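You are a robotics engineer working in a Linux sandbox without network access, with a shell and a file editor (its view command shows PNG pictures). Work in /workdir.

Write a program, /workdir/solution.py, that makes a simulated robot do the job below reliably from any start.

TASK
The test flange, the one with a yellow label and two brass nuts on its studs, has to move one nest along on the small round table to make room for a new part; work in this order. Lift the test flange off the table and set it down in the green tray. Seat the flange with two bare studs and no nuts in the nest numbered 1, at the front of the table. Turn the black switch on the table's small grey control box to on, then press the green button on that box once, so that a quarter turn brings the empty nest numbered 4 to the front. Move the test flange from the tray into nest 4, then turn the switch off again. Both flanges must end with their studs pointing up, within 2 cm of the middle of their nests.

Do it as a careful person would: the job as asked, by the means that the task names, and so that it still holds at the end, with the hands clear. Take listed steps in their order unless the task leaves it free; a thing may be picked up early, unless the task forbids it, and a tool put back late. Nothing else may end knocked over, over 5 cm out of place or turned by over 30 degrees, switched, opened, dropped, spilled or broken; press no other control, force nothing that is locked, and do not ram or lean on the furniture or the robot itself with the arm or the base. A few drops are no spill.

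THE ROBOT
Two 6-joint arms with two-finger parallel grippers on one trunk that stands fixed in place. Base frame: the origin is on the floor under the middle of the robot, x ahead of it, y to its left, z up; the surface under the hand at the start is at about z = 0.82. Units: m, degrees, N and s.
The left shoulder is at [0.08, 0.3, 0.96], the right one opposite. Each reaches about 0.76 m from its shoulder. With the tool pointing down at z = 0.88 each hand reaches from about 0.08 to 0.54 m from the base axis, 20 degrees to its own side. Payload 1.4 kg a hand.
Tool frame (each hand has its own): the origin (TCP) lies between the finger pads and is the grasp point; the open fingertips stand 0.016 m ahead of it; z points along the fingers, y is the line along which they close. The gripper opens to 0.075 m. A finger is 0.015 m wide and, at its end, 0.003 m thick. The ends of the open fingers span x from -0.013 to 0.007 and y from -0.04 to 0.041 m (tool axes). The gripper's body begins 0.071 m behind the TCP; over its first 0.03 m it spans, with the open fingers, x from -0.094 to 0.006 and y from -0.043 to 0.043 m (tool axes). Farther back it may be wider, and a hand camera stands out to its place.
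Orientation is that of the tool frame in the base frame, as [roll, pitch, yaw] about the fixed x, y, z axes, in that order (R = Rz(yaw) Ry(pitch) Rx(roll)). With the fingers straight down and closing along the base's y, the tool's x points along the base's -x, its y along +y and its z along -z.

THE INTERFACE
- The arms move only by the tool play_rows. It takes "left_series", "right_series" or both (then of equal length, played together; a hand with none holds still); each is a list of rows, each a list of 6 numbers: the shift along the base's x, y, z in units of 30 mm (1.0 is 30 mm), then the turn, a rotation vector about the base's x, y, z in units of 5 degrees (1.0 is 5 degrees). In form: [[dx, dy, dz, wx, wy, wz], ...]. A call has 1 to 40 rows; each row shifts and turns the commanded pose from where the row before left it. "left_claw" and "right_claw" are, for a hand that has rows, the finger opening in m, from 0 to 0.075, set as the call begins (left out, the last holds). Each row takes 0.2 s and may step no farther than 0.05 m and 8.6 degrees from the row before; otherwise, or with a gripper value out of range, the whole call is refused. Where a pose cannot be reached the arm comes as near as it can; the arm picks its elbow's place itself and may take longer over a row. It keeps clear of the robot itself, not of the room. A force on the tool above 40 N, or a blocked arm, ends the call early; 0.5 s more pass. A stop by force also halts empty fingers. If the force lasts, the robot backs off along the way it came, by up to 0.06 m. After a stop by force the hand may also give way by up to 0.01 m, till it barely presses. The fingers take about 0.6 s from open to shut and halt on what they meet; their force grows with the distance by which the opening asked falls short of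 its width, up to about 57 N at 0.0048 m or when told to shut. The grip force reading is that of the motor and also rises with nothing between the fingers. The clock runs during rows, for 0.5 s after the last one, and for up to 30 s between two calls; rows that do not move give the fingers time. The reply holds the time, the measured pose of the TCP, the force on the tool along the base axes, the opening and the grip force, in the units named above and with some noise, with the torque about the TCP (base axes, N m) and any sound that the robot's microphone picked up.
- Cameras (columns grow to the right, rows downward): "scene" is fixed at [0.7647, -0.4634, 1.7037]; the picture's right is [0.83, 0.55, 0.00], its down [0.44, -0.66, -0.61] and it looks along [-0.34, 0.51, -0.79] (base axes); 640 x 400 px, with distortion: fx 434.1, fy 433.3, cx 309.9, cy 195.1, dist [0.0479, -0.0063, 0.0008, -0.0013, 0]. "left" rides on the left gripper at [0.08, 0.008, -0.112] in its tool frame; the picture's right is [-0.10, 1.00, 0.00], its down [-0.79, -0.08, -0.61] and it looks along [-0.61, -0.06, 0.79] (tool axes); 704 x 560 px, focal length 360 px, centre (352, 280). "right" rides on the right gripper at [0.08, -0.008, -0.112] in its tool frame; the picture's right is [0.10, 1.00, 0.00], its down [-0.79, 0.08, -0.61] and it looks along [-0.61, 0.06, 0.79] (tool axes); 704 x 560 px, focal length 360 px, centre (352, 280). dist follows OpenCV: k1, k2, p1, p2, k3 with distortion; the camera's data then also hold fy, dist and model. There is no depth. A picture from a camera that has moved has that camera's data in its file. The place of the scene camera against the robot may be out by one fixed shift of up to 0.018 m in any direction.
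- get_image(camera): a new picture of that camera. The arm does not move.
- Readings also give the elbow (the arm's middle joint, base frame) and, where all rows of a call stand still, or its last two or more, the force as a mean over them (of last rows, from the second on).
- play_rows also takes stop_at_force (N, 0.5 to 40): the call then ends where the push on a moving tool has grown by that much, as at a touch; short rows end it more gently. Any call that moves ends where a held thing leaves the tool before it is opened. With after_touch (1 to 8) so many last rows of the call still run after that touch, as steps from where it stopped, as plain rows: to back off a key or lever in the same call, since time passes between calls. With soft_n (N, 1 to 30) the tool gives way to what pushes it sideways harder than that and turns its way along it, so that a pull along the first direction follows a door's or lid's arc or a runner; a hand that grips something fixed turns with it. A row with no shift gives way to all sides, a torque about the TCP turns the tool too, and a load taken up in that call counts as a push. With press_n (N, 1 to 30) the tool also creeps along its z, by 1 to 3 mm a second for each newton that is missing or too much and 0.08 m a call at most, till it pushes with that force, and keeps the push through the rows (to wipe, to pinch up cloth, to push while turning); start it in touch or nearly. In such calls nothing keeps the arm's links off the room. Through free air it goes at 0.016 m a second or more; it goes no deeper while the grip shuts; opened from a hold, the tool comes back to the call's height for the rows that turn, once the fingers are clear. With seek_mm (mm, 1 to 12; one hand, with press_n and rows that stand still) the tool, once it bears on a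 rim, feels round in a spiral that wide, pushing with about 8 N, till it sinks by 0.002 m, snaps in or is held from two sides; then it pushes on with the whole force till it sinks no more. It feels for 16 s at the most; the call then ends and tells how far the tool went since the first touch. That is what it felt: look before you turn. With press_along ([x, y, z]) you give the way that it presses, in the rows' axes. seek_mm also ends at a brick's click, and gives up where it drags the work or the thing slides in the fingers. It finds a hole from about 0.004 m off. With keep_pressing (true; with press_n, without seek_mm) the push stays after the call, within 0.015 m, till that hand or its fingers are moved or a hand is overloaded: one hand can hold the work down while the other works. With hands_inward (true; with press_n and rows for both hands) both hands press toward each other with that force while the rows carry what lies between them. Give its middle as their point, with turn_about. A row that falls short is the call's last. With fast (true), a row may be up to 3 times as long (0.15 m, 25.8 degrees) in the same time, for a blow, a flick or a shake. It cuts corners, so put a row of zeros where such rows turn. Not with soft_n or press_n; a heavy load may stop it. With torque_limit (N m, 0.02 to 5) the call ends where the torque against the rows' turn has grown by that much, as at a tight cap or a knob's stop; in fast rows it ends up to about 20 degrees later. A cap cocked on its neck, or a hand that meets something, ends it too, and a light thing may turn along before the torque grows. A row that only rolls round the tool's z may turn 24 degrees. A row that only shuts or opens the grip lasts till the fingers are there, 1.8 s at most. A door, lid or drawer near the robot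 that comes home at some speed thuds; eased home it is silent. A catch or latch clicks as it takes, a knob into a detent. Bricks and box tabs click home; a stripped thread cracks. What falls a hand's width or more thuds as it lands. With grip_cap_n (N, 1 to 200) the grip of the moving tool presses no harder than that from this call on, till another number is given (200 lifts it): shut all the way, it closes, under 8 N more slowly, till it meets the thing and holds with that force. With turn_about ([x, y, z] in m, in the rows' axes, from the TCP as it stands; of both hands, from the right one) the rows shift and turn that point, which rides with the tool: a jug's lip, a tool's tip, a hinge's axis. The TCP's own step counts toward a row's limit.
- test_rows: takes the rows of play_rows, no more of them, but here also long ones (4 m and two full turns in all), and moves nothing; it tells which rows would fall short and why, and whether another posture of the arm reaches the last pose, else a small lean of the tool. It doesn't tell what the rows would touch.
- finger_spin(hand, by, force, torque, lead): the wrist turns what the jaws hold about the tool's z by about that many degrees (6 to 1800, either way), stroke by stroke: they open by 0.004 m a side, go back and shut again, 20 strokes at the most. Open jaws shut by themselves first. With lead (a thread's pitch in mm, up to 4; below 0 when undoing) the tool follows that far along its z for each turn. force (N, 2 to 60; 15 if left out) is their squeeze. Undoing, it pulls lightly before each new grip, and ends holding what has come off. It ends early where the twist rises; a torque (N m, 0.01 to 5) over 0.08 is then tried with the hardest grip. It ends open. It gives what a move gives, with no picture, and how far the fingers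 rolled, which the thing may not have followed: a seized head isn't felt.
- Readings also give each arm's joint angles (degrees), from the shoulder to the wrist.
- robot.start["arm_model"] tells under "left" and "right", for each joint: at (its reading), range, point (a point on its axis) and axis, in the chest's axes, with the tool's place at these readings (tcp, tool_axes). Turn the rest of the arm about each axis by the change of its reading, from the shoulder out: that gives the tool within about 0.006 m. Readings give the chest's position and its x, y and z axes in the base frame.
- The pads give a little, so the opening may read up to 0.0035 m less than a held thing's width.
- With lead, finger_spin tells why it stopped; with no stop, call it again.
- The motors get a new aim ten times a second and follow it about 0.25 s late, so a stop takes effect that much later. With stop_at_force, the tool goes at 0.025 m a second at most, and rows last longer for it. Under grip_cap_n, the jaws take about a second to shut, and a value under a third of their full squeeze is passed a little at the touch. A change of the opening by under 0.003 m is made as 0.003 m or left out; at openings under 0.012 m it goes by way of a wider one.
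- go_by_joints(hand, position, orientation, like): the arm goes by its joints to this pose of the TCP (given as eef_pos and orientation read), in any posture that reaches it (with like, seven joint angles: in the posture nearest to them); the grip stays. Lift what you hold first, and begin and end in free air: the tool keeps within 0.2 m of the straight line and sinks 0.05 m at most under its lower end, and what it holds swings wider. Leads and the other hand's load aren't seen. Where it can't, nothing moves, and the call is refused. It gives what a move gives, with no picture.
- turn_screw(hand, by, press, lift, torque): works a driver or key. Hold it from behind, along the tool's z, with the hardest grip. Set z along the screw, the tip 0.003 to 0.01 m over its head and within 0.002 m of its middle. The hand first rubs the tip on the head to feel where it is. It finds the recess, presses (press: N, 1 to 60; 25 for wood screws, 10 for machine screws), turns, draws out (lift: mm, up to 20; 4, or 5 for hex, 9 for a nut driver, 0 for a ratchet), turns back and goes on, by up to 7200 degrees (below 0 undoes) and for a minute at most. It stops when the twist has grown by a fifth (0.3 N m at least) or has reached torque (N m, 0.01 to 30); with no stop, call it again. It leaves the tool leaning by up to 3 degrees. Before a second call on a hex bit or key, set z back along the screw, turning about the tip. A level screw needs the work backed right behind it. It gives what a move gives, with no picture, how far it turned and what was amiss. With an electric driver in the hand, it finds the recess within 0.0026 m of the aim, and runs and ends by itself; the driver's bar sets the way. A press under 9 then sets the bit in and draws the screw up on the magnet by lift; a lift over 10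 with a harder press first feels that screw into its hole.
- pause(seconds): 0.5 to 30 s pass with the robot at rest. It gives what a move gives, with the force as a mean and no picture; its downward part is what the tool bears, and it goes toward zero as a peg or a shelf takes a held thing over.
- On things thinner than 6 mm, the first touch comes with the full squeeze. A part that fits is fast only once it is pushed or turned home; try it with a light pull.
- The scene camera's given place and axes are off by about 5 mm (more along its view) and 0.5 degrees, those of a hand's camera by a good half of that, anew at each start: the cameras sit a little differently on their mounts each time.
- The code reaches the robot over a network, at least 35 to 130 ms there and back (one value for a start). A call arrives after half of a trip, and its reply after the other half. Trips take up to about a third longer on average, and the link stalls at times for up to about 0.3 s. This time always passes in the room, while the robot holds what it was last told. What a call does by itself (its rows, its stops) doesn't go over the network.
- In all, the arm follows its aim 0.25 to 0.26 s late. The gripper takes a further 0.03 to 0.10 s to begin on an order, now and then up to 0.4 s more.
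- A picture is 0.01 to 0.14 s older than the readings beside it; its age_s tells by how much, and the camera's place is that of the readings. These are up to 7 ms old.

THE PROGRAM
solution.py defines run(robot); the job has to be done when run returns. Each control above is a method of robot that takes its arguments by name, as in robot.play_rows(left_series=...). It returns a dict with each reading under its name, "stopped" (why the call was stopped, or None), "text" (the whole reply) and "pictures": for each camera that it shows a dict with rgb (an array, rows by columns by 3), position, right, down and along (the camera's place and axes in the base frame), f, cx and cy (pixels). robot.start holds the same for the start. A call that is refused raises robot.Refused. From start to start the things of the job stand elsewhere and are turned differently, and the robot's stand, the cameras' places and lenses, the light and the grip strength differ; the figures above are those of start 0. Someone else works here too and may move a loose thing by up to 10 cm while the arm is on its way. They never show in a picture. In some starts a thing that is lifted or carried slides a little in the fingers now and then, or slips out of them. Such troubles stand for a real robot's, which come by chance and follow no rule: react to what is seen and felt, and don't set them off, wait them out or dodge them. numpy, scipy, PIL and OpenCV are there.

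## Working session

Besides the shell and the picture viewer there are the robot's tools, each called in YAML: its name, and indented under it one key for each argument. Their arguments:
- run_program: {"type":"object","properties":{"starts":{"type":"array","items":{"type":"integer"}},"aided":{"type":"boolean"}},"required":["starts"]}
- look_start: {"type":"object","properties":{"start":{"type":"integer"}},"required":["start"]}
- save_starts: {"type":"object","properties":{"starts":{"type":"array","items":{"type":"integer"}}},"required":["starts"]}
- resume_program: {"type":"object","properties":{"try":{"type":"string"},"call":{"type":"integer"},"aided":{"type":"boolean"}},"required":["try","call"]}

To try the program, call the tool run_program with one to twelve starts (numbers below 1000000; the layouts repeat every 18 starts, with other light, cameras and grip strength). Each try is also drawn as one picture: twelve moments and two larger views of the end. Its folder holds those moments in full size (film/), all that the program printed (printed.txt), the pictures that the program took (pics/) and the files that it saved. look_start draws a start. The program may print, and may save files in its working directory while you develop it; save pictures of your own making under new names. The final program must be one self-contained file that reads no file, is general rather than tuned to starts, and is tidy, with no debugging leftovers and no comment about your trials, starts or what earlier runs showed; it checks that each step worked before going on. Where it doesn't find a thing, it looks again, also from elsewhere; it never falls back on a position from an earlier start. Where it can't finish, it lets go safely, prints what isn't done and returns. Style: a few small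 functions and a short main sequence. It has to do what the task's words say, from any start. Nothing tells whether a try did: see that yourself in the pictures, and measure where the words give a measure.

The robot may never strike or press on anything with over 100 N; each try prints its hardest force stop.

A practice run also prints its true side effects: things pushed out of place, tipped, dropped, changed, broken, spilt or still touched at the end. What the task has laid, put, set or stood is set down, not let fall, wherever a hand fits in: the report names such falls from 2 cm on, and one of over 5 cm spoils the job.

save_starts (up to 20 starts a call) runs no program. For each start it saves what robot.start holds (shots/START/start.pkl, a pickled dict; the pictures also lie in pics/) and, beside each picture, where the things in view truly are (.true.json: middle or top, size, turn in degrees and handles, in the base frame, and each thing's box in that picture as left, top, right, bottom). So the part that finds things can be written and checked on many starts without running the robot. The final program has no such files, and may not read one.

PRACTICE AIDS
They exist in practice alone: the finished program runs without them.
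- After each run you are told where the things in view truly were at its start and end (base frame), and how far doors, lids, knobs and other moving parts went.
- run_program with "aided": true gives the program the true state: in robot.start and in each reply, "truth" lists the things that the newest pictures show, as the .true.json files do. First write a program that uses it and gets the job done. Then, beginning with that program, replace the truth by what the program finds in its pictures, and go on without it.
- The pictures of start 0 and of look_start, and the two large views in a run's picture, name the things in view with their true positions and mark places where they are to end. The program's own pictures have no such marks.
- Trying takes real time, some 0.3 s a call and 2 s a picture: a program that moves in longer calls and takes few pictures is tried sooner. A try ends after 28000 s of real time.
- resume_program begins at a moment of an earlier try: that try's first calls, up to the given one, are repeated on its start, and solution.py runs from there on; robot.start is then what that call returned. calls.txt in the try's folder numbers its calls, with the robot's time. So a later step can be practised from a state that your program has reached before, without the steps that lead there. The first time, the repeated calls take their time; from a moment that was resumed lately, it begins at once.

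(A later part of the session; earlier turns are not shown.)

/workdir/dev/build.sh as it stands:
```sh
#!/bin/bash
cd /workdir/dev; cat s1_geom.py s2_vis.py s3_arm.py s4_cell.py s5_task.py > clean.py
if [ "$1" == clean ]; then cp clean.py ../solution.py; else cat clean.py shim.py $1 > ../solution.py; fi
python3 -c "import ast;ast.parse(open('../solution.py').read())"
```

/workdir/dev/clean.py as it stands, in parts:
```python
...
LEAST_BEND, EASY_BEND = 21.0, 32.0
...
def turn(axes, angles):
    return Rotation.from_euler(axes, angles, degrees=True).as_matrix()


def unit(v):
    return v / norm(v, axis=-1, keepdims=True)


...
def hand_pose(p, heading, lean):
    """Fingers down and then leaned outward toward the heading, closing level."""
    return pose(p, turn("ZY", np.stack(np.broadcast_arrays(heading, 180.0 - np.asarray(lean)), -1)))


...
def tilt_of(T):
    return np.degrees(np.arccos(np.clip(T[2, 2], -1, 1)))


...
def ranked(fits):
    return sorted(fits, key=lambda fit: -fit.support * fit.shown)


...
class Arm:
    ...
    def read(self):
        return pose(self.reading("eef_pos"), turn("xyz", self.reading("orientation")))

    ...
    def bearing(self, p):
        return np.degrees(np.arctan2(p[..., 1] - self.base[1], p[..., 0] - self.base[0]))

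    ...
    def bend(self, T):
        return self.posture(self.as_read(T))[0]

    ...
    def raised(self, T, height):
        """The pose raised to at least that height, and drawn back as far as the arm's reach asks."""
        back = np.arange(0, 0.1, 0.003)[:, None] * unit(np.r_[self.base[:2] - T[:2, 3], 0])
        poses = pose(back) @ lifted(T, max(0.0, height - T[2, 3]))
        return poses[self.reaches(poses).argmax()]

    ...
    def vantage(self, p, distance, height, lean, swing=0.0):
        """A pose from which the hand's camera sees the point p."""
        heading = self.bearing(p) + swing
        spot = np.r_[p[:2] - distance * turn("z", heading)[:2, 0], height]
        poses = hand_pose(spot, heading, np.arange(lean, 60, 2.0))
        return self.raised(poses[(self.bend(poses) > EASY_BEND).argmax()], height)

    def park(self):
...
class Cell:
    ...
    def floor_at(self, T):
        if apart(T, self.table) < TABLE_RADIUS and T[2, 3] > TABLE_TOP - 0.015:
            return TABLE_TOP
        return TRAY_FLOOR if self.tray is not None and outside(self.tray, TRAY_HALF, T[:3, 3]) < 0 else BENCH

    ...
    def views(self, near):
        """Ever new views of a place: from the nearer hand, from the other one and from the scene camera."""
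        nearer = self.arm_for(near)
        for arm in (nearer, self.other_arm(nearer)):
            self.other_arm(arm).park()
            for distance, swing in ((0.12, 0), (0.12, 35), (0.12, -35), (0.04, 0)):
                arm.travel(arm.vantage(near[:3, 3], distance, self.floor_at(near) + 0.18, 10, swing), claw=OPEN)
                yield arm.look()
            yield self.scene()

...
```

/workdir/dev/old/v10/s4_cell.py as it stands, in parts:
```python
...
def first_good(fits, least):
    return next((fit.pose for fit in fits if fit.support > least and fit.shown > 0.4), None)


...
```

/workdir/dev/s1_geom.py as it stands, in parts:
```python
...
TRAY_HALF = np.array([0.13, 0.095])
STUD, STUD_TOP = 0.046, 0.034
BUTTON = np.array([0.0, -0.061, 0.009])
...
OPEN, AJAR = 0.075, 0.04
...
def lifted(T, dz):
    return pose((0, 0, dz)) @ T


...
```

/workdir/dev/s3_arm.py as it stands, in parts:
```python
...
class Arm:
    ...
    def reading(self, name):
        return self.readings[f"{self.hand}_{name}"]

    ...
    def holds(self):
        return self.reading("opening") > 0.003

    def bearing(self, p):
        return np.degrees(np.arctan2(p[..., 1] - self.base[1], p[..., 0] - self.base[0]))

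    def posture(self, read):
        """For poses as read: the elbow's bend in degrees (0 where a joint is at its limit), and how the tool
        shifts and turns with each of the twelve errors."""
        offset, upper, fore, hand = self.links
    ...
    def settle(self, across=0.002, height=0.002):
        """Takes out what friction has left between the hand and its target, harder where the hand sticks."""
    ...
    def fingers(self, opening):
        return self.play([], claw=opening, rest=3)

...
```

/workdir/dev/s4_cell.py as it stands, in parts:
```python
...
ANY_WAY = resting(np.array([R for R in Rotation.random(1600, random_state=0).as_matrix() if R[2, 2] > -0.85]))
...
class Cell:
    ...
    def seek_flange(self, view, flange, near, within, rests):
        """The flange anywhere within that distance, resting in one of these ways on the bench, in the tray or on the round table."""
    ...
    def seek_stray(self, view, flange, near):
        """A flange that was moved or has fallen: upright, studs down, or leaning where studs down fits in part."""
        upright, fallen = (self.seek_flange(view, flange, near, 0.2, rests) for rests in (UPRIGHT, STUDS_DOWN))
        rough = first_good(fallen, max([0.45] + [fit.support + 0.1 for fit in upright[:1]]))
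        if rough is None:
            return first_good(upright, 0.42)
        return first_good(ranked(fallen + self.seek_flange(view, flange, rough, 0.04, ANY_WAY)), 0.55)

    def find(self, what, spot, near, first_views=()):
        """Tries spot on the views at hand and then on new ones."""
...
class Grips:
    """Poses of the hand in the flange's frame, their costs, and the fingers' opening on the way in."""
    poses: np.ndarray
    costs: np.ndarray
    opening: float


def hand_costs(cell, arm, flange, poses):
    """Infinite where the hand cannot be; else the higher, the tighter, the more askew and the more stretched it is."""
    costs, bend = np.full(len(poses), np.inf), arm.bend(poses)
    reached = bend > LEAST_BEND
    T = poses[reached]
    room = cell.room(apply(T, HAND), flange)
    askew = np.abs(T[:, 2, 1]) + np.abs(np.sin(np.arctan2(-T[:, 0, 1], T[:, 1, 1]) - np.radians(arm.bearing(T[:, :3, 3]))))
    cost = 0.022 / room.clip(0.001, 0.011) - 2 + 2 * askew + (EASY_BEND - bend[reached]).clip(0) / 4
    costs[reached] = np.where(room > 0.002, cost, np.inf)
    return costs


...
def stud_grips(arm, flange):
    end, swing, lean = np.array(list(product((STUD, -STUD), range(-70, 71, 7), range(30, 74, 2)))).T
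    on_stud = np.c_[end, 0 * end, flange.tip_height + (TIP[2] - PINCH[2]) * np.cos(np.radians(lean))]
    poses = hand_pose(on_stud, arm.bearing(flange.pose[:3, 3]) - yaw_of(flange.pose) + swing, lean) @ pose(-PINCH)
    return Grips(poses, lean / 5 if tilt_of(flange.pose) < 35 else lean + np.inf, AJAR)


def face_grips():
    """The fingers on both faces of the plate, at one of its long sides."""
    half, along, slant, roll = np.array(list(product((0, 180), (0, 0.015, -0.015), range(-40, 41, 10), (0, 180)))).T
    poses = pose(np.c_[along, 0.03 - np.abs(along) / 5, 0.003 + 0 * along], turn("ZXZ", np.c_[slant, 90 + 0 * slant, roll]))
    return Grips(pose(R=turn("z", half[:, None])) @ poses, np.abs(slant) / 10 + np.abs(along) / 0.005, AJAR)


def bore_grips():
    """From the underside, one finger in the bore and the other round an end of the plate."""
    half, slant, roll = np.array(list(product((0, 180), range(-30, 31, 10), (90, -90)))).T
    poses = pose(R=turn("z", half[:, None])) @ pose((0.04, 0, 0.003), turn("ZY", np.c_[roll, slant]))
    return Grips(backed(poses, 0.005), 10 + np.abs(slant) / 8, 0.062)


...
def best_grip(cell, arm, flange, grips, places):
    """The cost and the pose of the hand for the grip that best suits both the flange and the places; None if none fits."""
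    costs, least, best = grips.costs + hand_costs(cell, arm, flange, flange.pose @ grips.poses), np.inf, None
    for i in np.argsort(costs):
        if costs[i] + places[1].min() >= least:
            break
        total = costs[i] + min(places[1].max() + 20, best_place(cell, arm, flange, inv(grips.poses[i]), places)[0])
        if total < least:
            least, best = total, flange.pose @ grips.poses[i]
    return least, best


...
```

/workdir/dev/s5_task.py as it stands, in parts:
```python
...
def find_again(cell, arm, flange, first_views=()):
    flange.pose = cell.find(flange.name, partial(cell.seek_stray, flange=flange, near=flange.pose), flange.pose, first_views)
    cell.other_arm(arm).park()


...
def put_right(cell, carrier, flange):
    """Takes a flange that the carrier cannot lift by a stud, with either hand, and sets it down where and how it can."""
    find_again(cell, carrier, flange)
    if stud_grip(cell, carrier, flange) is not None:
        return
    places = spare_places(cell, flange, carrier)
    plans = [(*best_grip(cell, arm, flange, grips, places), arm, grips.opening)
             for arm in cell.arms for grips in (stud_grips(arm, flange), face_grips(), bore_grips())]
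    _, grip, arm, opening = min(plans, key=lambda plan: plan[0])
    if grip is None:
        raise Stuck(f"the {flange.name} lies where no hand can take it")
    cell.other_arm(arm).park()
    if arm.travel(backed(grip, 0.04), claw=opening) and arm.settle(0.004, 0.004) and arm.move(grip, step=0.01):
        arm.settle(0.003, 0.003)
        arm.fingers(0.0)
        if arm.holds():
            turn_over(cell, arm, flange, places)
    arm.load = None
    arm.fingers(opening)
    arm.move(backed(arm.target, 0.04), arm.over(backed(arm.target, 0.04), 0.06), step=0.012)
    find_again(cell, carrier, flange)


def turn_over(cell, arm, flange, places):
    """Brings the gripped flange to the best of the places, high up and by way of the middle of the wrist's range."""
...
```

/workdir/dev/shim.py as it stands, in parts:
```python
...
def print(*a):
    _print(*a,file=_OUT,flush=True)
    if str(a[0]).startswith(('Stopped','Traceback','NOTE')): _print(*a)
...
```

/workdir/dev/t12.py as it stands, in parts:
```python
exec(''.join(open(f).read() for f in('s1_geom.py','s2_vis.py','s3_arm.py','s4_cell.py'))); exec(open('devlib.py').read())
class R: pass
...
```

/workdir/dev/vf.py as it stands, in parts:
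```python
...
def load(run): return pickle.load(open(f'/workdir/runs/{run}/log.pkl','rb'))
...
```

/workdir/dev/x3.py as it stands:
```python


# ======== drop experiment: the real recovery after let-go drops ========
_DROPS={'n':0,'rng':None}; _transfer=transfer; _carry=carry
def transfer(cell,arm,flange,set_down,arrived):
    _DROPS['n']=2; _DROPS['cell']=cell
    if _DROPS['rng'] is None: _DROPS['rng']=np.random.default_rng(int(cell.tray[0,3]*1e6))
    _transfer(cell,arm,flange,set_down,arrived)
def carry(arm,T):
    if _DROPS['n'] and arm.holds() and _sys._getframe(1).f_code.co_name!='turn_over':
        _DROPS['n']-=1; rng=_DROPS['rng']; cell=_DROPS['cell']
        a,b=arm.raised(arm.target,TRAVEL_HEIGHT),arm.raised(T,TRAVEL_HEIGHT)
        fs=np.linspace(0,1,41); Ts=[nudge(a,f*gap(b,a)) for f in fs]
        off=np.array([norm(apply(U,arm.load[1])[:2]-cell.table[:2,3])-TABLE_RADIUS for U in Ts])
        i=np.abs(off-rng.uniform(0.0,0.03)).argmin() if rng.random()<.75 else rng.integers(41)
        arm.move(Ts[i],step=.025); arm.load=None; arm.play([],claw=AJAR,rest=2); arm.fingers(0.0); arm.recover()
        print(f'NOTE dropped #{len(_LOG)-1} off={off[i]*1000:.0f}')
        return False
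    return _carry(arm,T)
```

```bash
cd /workdir/dev; mkdir -p old/v11; cp s[1-5]_*.py old/v11/; cp clean.py old/clean_014.py; python3 - <<'E'
import re
def sub(f,a,b):
    s=open(f).read(); assert s.count(a)==1,(f,a,s.count(a)); open(f,'w').write(s.replace(a,b))
sub('s3_arm.py','''        """A pose from which the hand's camera sees the point p."""
        heading = self.bearing(p) + swing
        spot = np.r_[p[:2] - distance * turn("z", heading)[:2, 0], height]
        poses = hand_pose(spot, heading, np.arange(lean, 60, 2.0))
        return self.raised(poses[(self.bend(poses) > EASY_BEND).argmax()], height)
''','''        """A pose from which the hand's camera sees the point p, leaned further and drawn back as the arm's reach asks."""
        heading = self.bearing(p) + swing
        spot = np.r_[p[:2] - distance * turn("z", heading)[:2, 0], height]
        back, leans = np.array(list(product(np.arange(0, 0.25, 0.01), np.arange(lean, 60, 2.0)))).T
        poses = hand_pose(spot + np.outer(back, unit((self.base - spot) * [1, 1, 0])), heading, leans)
        return poses[(self.bend(poses) > EASY_BEND).argmax()]
''')
sub('s4_cell.py','distance, self.floor_at(near) + 0.18, 10, swing)','distance, 1.0, 10, swing)')
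E
sleep 540; cat g3.out; ls -la g3.pkl
```

```text
95ls: cannot access 'g3.pkl': No such file or directory
```

```bash
cd /workdir/dev; for i in $(seq 56); do [ -f g3.pkl ] && break; sleep 10; done; ls -la g3.pkl
```

```text
ls: cannot access 'g3.pkl': No such file or directory
```

```bash
cd /workdir/dev; for i in $(seq 56); do [ -f g3.pkl ] && break; sleep 10; done; ls -la g3.pkl
```

```text
-rw-r--r-- 1 agent agent 350140 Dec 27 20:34 g3.pkl
```

```bash
cd /workdir/dev; for i in $(seq 56); do [ -f g3.pkl ] && break; sleep 10; done; ls -la g3.pkl
```

```text
-rw-r--r-- 1 agent agent 350140 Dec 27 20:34 g3.pkl
```

```bash
cd /workdir/dev; cat > g5.py <<'E'
exec(open('/workdir/dev/clean.py').read()); import pickle
R=pickle.load(open('g3.pkl','rb'))
for a,tr,out in R:
    s=''
    for k,fs in enumerate(out):
        ok=lambda f: f[3]<.02 and (abs(tilt_of(f[0])-tr['tilt'])<14)
        t=[f for f in fs if ok(f)]; near=[f for f in fs if not ok(f) and f[3]<.035]; far=[f for f in fs if f[3]>=.035]
        b=lambda l: max(l,key=lambda f:f[1]) if l else None
        T,N,Fa=b(t),b(near),b(far); Fg=b([f for f in far if f[4]<.25])
        s+=' | '+(f"T{T[1]*100:2.0f}g{T[4]*10:.0f}" if T else '     ')+' '+(f"n{N[1]*100:2.0f}" if N else '   ')+' '+(f"f{Fa[1]*100:2.0f}" if Fa else '   ')+(f"/{Fg[1]*100:2.0f}" if Fg else '   ')
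    print(f"{str(a[1])[-2:]:>2} {a[2]:3d} t{tr['tilt']:3d}",s)
E
python3 g5.py
```

```text
 0   2 t138  |                  | T71g2     f26/26 |                 
 0   4 t138  |                  |           f40/40 |                 
 1   1 t138  |       n25 f20/20 | T71g0            | T46g0     f27/27
 1   3 t138  |       n29 f29/29 | T22g0     f20/20 |       n27 f21/21
 2   2 t138  |                  | T84g0     f27/27 | T90g0 n57       
 2   4 t138  |                  | T63g0     f20/20 | T63g0           
 3   1 t138  |       n29        |           f87/87 |       n37       
 3   3 t138  |       n29 f35/35 |       n23 f19/19 |       n30       
 4   2 t138  |                  | T61g2     f20/20 | T62g2           
 4   4 t138  |                  |           f24    |                 
 5   1 t138  |       n33        |                  |       n42       
 5   3 t138  |       n33 f26/26 |       n18 f20/20 |       n25 f21/21
 6   2 t 42  |                  |           f18/18 |                 
 6   4 t 42  |       n19        |       n26 f32/32 |                 
 7   1 t138  |       n30        | T17g0 n25        |                 
 7   3 t138  |       n28 f39/39 | T23g0     f26/26 |       n27       
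 8   2 t138  |                  | T89g0     f22/22 | T86g0           
 8   4 t138  |                  | T81g0            | T78g0 n50       
 9   1 t138  |       n24        | T60g0            | T45g0           
 9   3 t138  |       n26 f24/24 | T64g0     f24/24 | T61g0 n34       
10   2 t138  |                  | T65g0     f15/15 | T64g0 n47       
10   4 t138  |                  |                  |                 
11   1 t138  |       n24 f24    |       n33 f55/55 |           f47/47
11   3 t138  |           f36/36 |       n19 f27/27 |                 
12   2 t138  |                  | T64g0     f20/20 | T45g0           
12   4 t138  |                  | T18g0 n23 f23/23 |       n27       
13   1 t138  |       n29        | T55g0     f20/20 | T48g0 n29       
13   3 t138  |       n36 f30/30 | T29g0     f22/22 |       n33       
14   2 t138  |                  |           f34/34 |                 
14   4 t138  |                  | T84g0     f21/21 | T82g0 n62       
15   1 t 71  |       n21 f33/33 |           f50/50 | T41g0 n43       
15   3 t 71  |           f32/32 |           f50/50 |       n68 f27/27
16   2 t138  |                  | T68g0     f27/27 |                 
16   4 t138  |                  |           f32    |                 
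17   1 t138  |       n27        | T68g0     f22/22 | T40g0           
17   3 t138  |       n27 f24/24 | T15g0     f19/19 |       n21       
54  28 t  0  | T75g0            |       n45 f21/21 | T73g0           
54  48 t  0  | T78g0            |       n32 f23/23 | T73g0 n38       
54  91 t138  |       n34 f27/27 | T79g0     f25/25 | T66g0 n40       
54  94 t138  |       n30 f18/18 | T73g0            | T63g0 n63       
54 116 t  0  | T86g0            |       n36        | T86g0 n36       
54 135 t138  |       n30 f23/23 | T88g0     f28/28 | T87g0 n65       
54 138 t138  |       n27 f30/30 | T85g0     f23/23 | T85g0           
54 156 t  0  | T89g0            |       n32        | T89g0 n42       
54 230 t138  |                  | T52g0     f26/25 | T52g0           
54 233 t138  |                  |           f24/24 |                 
54 236 t138  |                  | T27g0     f26/26 |       n32       
54 239 t138  |                  | T49g0     f38/38 | T50g0           
54 242 t138  |                  | T66g0     f25/25 | T59g0           
54 259 t  0  | T79g0            |       n41 f29/29 | T76g0 n31       
54 280 t  0  |                  |           f32/32 |                 
54 283 t  0  |                  |           f26/26 |                 
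54 286 t  0  |                  |           f23/23 |                 
54 289 t  0  |                  |           f25/25 |                 
54 291 t  0  | T59g0            |       n40 f26    | T50g0 n43       
55  29 t138  |                  | T32g0     f22/22 |       n29       
55  32 t138  |                  | T62g0     f17    |                 
55  35 t138  |                  |           f29/29 |       n32       
55  38 t138  |                  | T56g0     f22/17 | T55g0           
56  28 t  0  | T63g0            |           f26/26 | T64g0 n25       
56  50 t138  |                  | T32g0     f28/28 | T64g0           
56  53 t138  |                  |       n31 f23/23 |                 
56  56 t138  |                  |       n29 f21/21 |       n33       
56  59 t138  |                  | T33g3 n33 f35/35 |       n35       
56  62 t138  |                  | T66g0     f22/22 | T66g0 n45       
56  83 t  0  | T64g0            |       n20 f26/26 | T64g0           
56 104 t  0  | T69g0            |       n37        | T69g0 n43       
56 144 t138  |           f26/26 | T64g0     f24/24 |                 
56 147 t138  |           f26/26 |           f39/20 |           f27/27
56 150 t138  |           f19/19 |           f14/14 |           f13/13
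56 153 t138  |           f27/27 |           f21/20 |           f16/16
56 155 t138  |       n35 f21/21 |           f28/22 | T32g0 n29       
56 158 t138  |       n26 f24/24 | T66g0            | T51g0 n48 f38/38
56 162 t138  |       n29 f31/31 | T82g0     f23/23 | T77g0 n72       
56 182 t  0  | T80g0            |       n26        | T79g0 n32       
56 266 t180  |                  |       n49 f24/24 |       n58       
56 269 t180  |                  |       n31        |       n41       
56 272 t180  |                  |       n37 f23/23 |       n49       
56 275 t180  |                  |       n43        |       n49       
56 278 t180  |                  |       n52 f21/21 |       n56       
56 298 t138  |                  | T74g2            | T73g1 n58       
56 301 t138  |                  | T66g0            | T58g0 n66       
56 319 t  0  | T76g0            |       n35 f37/37 | T78g0 n36       
56 338 t  0  | T60g0            |       n38 f22/22 | T50g0 n33       
56 367 t  0  | T70g0            |       n27 f24/24 | T63g0     f18/18
57  29 t 33  |       n20        |       n21        |                 
57  32 t 33  |       n25        |           f35/31 | T39g0           
57  35 t 33  |       n25        |           f24/24 | T43g0           
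57  38 t 33  |       n23        |       n28 f32/32 | T44g0 n31 f21/21
57  40 t 33  |                  |           f35/35 |           f42/33
57  43 t 33  |                  |       n31        |                 
57  46 t 33  |                  |       n39 f21/21 | T44g0 n29       
57  49 t 33  |                  |                  |                 
57  52 t 33  |                  |                  |                 
57  54 t 33  |                  |           f39/36 |                 
```

```bash
cd /workdir/dev; grep -h "fingers<put_right" ../runs/01[2-4]_start*/log.txt | grep -v "op=\(39\|40\)" | cut -c1-150; timeout 560 python3 d7.py | cut -c1-230
```

```text
#104 l t=221 fingers<put_right<put_right to=[423 -77 861] h=-72 l=59 err=[ 1.1 -1.8  5.6] [-0.7 -0.5 -0. ] op=5.8   
#144 l t=321 fingers<put_right<put_right to=[472  -1 867] h=-15 l=53 err=[ 3.3 -2.4  4.8] [-0.7 -0.6 -0.3] op=5.8   
#246 l t=546 fingers<put_right<put_right to=[431  58 865] h=-80 l=48 err=[ 4.1 -3.2  4. ] [-0.1 -0.9 -0.2] op=5.8   
#71 r t=175 fingers<put_right<put_right to=[475  83 864] h=58 l=53 err=[ 1.   0.3 -1.2] [ 0.1 -0.4  0.2] op=5.8   
#170 l t=395 fingers<put_right<put_right to=[506 -40 867] h=-58 l=61 err=[ 0.6 -3.2 -6. ] [-0.5  0.7 -0.3] op=5.8   
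#289 r t=627 fingers<put_right<put_right to=[500  91 877] h=47 l=50 err=[-0.7 -1.1 -2.5] [-0.4  0.5 -0.2] op=16.9   
#307 r t=680 fingers<put_right<put_right to=[483 112 877] h=47 l=49 err=[-2.7  4.7  7.2] [1.2 0.7 0.6] op=5.7   
#60 l t=134 fingers<put_right<put_right to=[ 321 -224  867] h=-94 l=49 err=[ 0.7 -1.3  1.9] [-0.2 -0.2  0.2] op=5.9   
0 down -47 tab 207 tray -82 l face 26 | [374 215 867] lean 47 swing -32 yz -0.73 xz -0.00 bend 130 -> [312 -15 860] lean 55 swing 81 yz 0.82 xz -0.00 bend 57 tilt 35 down -150 t 1
1 down 39 tab 62 tray 126 r face 23 | [552 -40 866] lean 48 swing 10 yz -0.74 xz 0.00 bend 92 -> [469 -97 860] lean 55 swing 64 yz 0.82 xz -0.00 bend 69 tilt 35 down -90 t 2
2 down -179 tab 37 tray 62 l bore 107 | [559 163 854] lean 22 swing 19 yz 0.03 xz -0.37 bend 48 -> [352 -72 850] lean 22 swing -98 yz 0.00 xz -0.37 bend 45 tilt 138 down 30 t 0
2 down 30 tab 242 tray 108 l face 27 | [311 -49 866] lean 48 swing 84 yz 0.75 xz -0.00 bend 43 -> [399 205 863] lean 55 swing -89 yz -0.82 xz 0.00 bend 67 tilt 35 down 75 t 1
3 down -7 tab 87 tray 139 l face 22 | [464 -27 866] lean 48 swing 34 yz 0.74 xz 0.02 bend 81 -> [419 -55 860] lean 55 swing -60 yz -0.82 xz 0.00 bend 56 tilt 35 down 75 t 2
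4 down -95 tab 112 tray -53 l face 27 | [473 137 868] lean 49 swing -72 yz -0.76 xz -0.01 bend 59 -> [317  32 860] lean 55 swing 91 yz 0.82 xz -0.00 bend 58 tilt 35 down -135 t 0
5 down -32 tab 111 tray 262 r face 22 | [446  -5 866] lean 48 swing -65 yz -0.74 xz -0.04 bend 50 -> [426 -75 860] lean 56 swing 76 yz 0.82 xz -0.10 bend 55 tilt 35 down -60 t 3
6 down -16 tab 57 tray 36 l face 34 | [556 103 883] lean 51 swing 20 yz 0.76 xz 0.12 bend 89 -> [439 147 861] lean 57 swing -59 yz -0.82 xz -0.20 bend 89 tilt 35 down 75 t 0
7 down -9 tab 82 tray 51 l face 24 | [526 -24 867] lean 47 swing 25 yz 0.74 xz -0.01 bend 69 -> [469 -94 860] lean 55 swing -46 yz -0.82 xz 0.00 bend 51 tilt 35 down 90 t 2
8 down 160 tab 84 tray 106 l bore 95 | [510 140 849] lean 53 swing -0 yz 0.03 xz -0.80 bend 111 -> [335 189 850] lean 32 swing -158 yz -0.00 xz 0.52 bend 65 tilt 138 down -0 t 1
8 down -0 tab 254 tray 91 r face 23 | [310 149 866] lean 48 swing -61 yz -0.75 xz -0.00 bend 43 -> [386  69 860] lean 55 swing 71 yz 0.82 xz -0.00 bend 33 tilt 35 down -60 t 3
9 down -146 tab 102 tray 246 r bore 95 | [503 -82 853] lean 52 swing 8 yz -0.02 xz -0.79 bend 102 -> [ 344 -150  850] lean 32 swing 137 yz 0.00 xz 0.52 bend 62 tilt 138 down -15 t 1
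9 down -15 tab 241 tray 306 r face 22 | [ 331 -105  866] lean 48 swing -51 yz -0.75 xz -0.00 bend 111 -> [414 -94 860] lean 55 swing 60 yz 0.82 xz -0.00 bend 86 tilt 35 down -90 t 3
10 down -24 tab 62 tray 31 r face 36 | [438  45 864] lean 59 swing -17 yz -0.74 xz -0.44 bend 101 -> [311 168 861] lean 64 swing 28 yz 0.82 xz -0.37 bend 92 tilt 35 down -45 t 0
11 down -14 tab 62 tray 84 r face 21 | [442  -3 867] lean 48 swing -44 yz -0.73 xz -0.07 bend 80 -> [379 -87 860] lean 55 swing 86 yz 0.82 xz 0.00 bend 58 tilt 35 down -60 t 2
12 down -29 tab 90 tray 125 r face 26 | [412  44 865] lean 49 swing -61 yz -0.75 xz -0.11 bend 56 -> [411  39 860] lean 56 swing 49 yz 0.82 xz -0.10 bend 80 tilt 35 down -75 t 2
13 down 8 tab 20 tray 174 r face 22 | [481 -10 867] lean 47 swing -28 yz -0.73 xz 0.01 bend 88 -> [376 -99 860] lean 55 swing 88 yz 0.82 xz 0.00 bend 61 tilt 35 down -60 t 2
14 down 161 tab 29 tray 85 l bore 106 | [596  75 849] lean 42 swing 3 yz 0.04 xz -0.67 bend 61 -> [356 -29 850] lean 42 swing -87 yz -0.00 xz -0.66 bend 60 tilt 138 down 45 t 0
14 down 45 tab 245 tray 111 r face 29 | [366 -76 866] lean 48 swing 9 yz 0.75 xz -0.00 bend 133 -> [367 -42 860] lean 55 swing -85 yz -0.82 xz 0.00 bend 54 tilt 35 down 135 t 2
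15 down -173 tab 20 tray 170 r bore 108 | [610 -64 854] lean 48 swing -10 yz 0.14 xz -0.73 bend 65 -> [471 -29 851] lean 12 swing 102 yz -0.00 xz -0.20 bend 35 tilt 138 down -45 t 0
15 down -45 tab 187 tray 98 r face 22 | [426 -41 866] lean 49 swing -67 yz -0.75 xz -0.12 bend 65 -> [ 464 -101  860] lean 56 swing 52 yz 0.82 xz -0.10 bend 88 tilt 35 down -90 t 4
16 down -30 tab 138 tray -73 l face 26 | [421 121 866] lean 48 swing -11 yz 0.74 xz -0.06 bend 132 -> [397 168 863] lean 56 swing -72 yz -0.82 xz -0.10 bend 85 tilt 35 down 75 t 1
17 down 35 tab 65 tray 120 r face 23 | [551 -54 866] lean 48 swing 8 yz -0.74 xz 0.00 bend 94 -> [ 469 -114  860] lean 55 swing 65 yz 0.82 xz -0.00 bend 69 tilt 35 down -90 t 2
```

```bash
cd /workdir/dev; python3 - <<'E'
def sub(f,a,b):
    s=open(f).read(); assert s.count(a)==1,(f,a,s.count(a)); open(f,'w').write(s.replace(a,b))
f='s4_cell.py'
sub(f,'''        return first_good(ranked(fallen + self.seek_flange(view, flange, rough, 0.04, ANY_WAY)), 0.55)
''','''        leaning = [fit for fit in self.seek_flange(view, flange, rough, 0.04, ANY_WAY) if fit.support > fallen[0].support + 0.05]
        return first_good(leaning + fallen, 0.55)

    def seek_leaning(self, view, flange, near):
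        return first_good(self.seek_flange(view, flange, near, 0.12, ANY_WAY), 0.4)
''')
sub(f,'''    """Poses of the hand in the flange's frame, their costs, and the fingers' opening on the way in."""
    poses: np.ndarray
    costs: np.ndarray
    opening: float
''','''    """Poses of the hand in the flange's frame, their costs, the fingers' opening before and in the hold, and the room needed."""
    poses: np.ndarray
    costs: np.ndarray
    opening: float
    width: float
    room: float
''')
sub(f,'def hand_costs(cell, arm, flange, poses):','def hand_costs(cell, arm, flange, poses, least_room=0.002):')
sub(f,'np.where(room > 0.002, cost, np.inf)','np.where(room > least_room, cost, np.inf)')
sub(f,'lean + np.inf, AJAR)','lean + np.inf, AJAR, STUD_WIDTH, 0.002)')
sub(f,'np.abs(along) / 0.005, AJAR)','np.abs(along) / 0.005, AJAR, 0.006, 0.0)')
sub(f,'10 + np.abs(slant) / 8, 0.062)','10 + np.abs(slant) / 8, 0.062, 0.036, 0.0)')
sub(f,'flange.pose @ grips.poses), np.inf, None','flange.pose @ grips.poses, grips.room), np.inf, None')
sub('s1_geom.py','STUD, STUD_TOP = 0.046, 0.034','STUD, STUD_TOP, STUD_WIDTH = 0.046, 0.034, 0.0084')
sub('s3_arm.py','''        return self.reading("opening") > 0.003

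''','''        return self.reading("opening") > 0.003

    def shut_on(self, width):
        """Shuts the fingers; true if they meet something of that width."""
        self.fingers(0.0)
        return abs(self.reading("opening") - width) < 0.0031

''')
f='s5_task.py'
sub(f,'''    flange.pose = cell.find(flange.name, partial(cell.seek_stray, flange=flange, near=flange.pose), flange.pose, first_views)
''','''    near = flange.pose
    try:
        flange.pose = cell.find(flange.name, partial(cell.seek_stray, flange=flange, near=near), near, first_views)
    except Stuck:
        flange.pose = cell.find(flange.name, partial(cell.seek_leaning, flange=flange, near=near), near)
''')
sub(f,'''    arm.fingers(0.0)
    for rise in (0.003, 0.006):
        if arm.reading("opening") < 0.0115:
            break
        arm.fingers(AJAR)
        arm.target = lifted(grip, rise)
        arm.settle(height=0.001)
        arm.fingers(0.0)
    return 0.005 < arm.reading("opening") < 0.0115
''','''    for rise in (0.0, 0.003, 0.006):
        if rise:
            arm.fingers(AJAR)
            arm.target = lifted(grip, rise)
            arm.settle(height=0.001)
        if arm.shut_on(STUD_WIDTH):
            return True
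        if arm.reading("opening") < STUD_WIDTH:
            break
    return False
''')
sub(f,'''places), arm, grips.opening)
''','''places), arm, grips)
''')
sub(f,'_, grip, arm, opening = min','_, grip, arm, grips = min')
sub(f,'claw=opening) and arm.settle','claw=grips.opening) and arm.settle')
sub(f,'''        arm.fingers(0.0)
        if arm.holds():
            turn_over(cell, arm, flange, places)
    arm.load = None
    arm.fingers(opening)
''','''        if arm.shut_on(grips.width):
            turn_over(cell, arm, flange, places)
    arm.load = None
    arm.fingers(grips.opening)
''')
E
./build.sh x3.py
```

```text
(no output)
```

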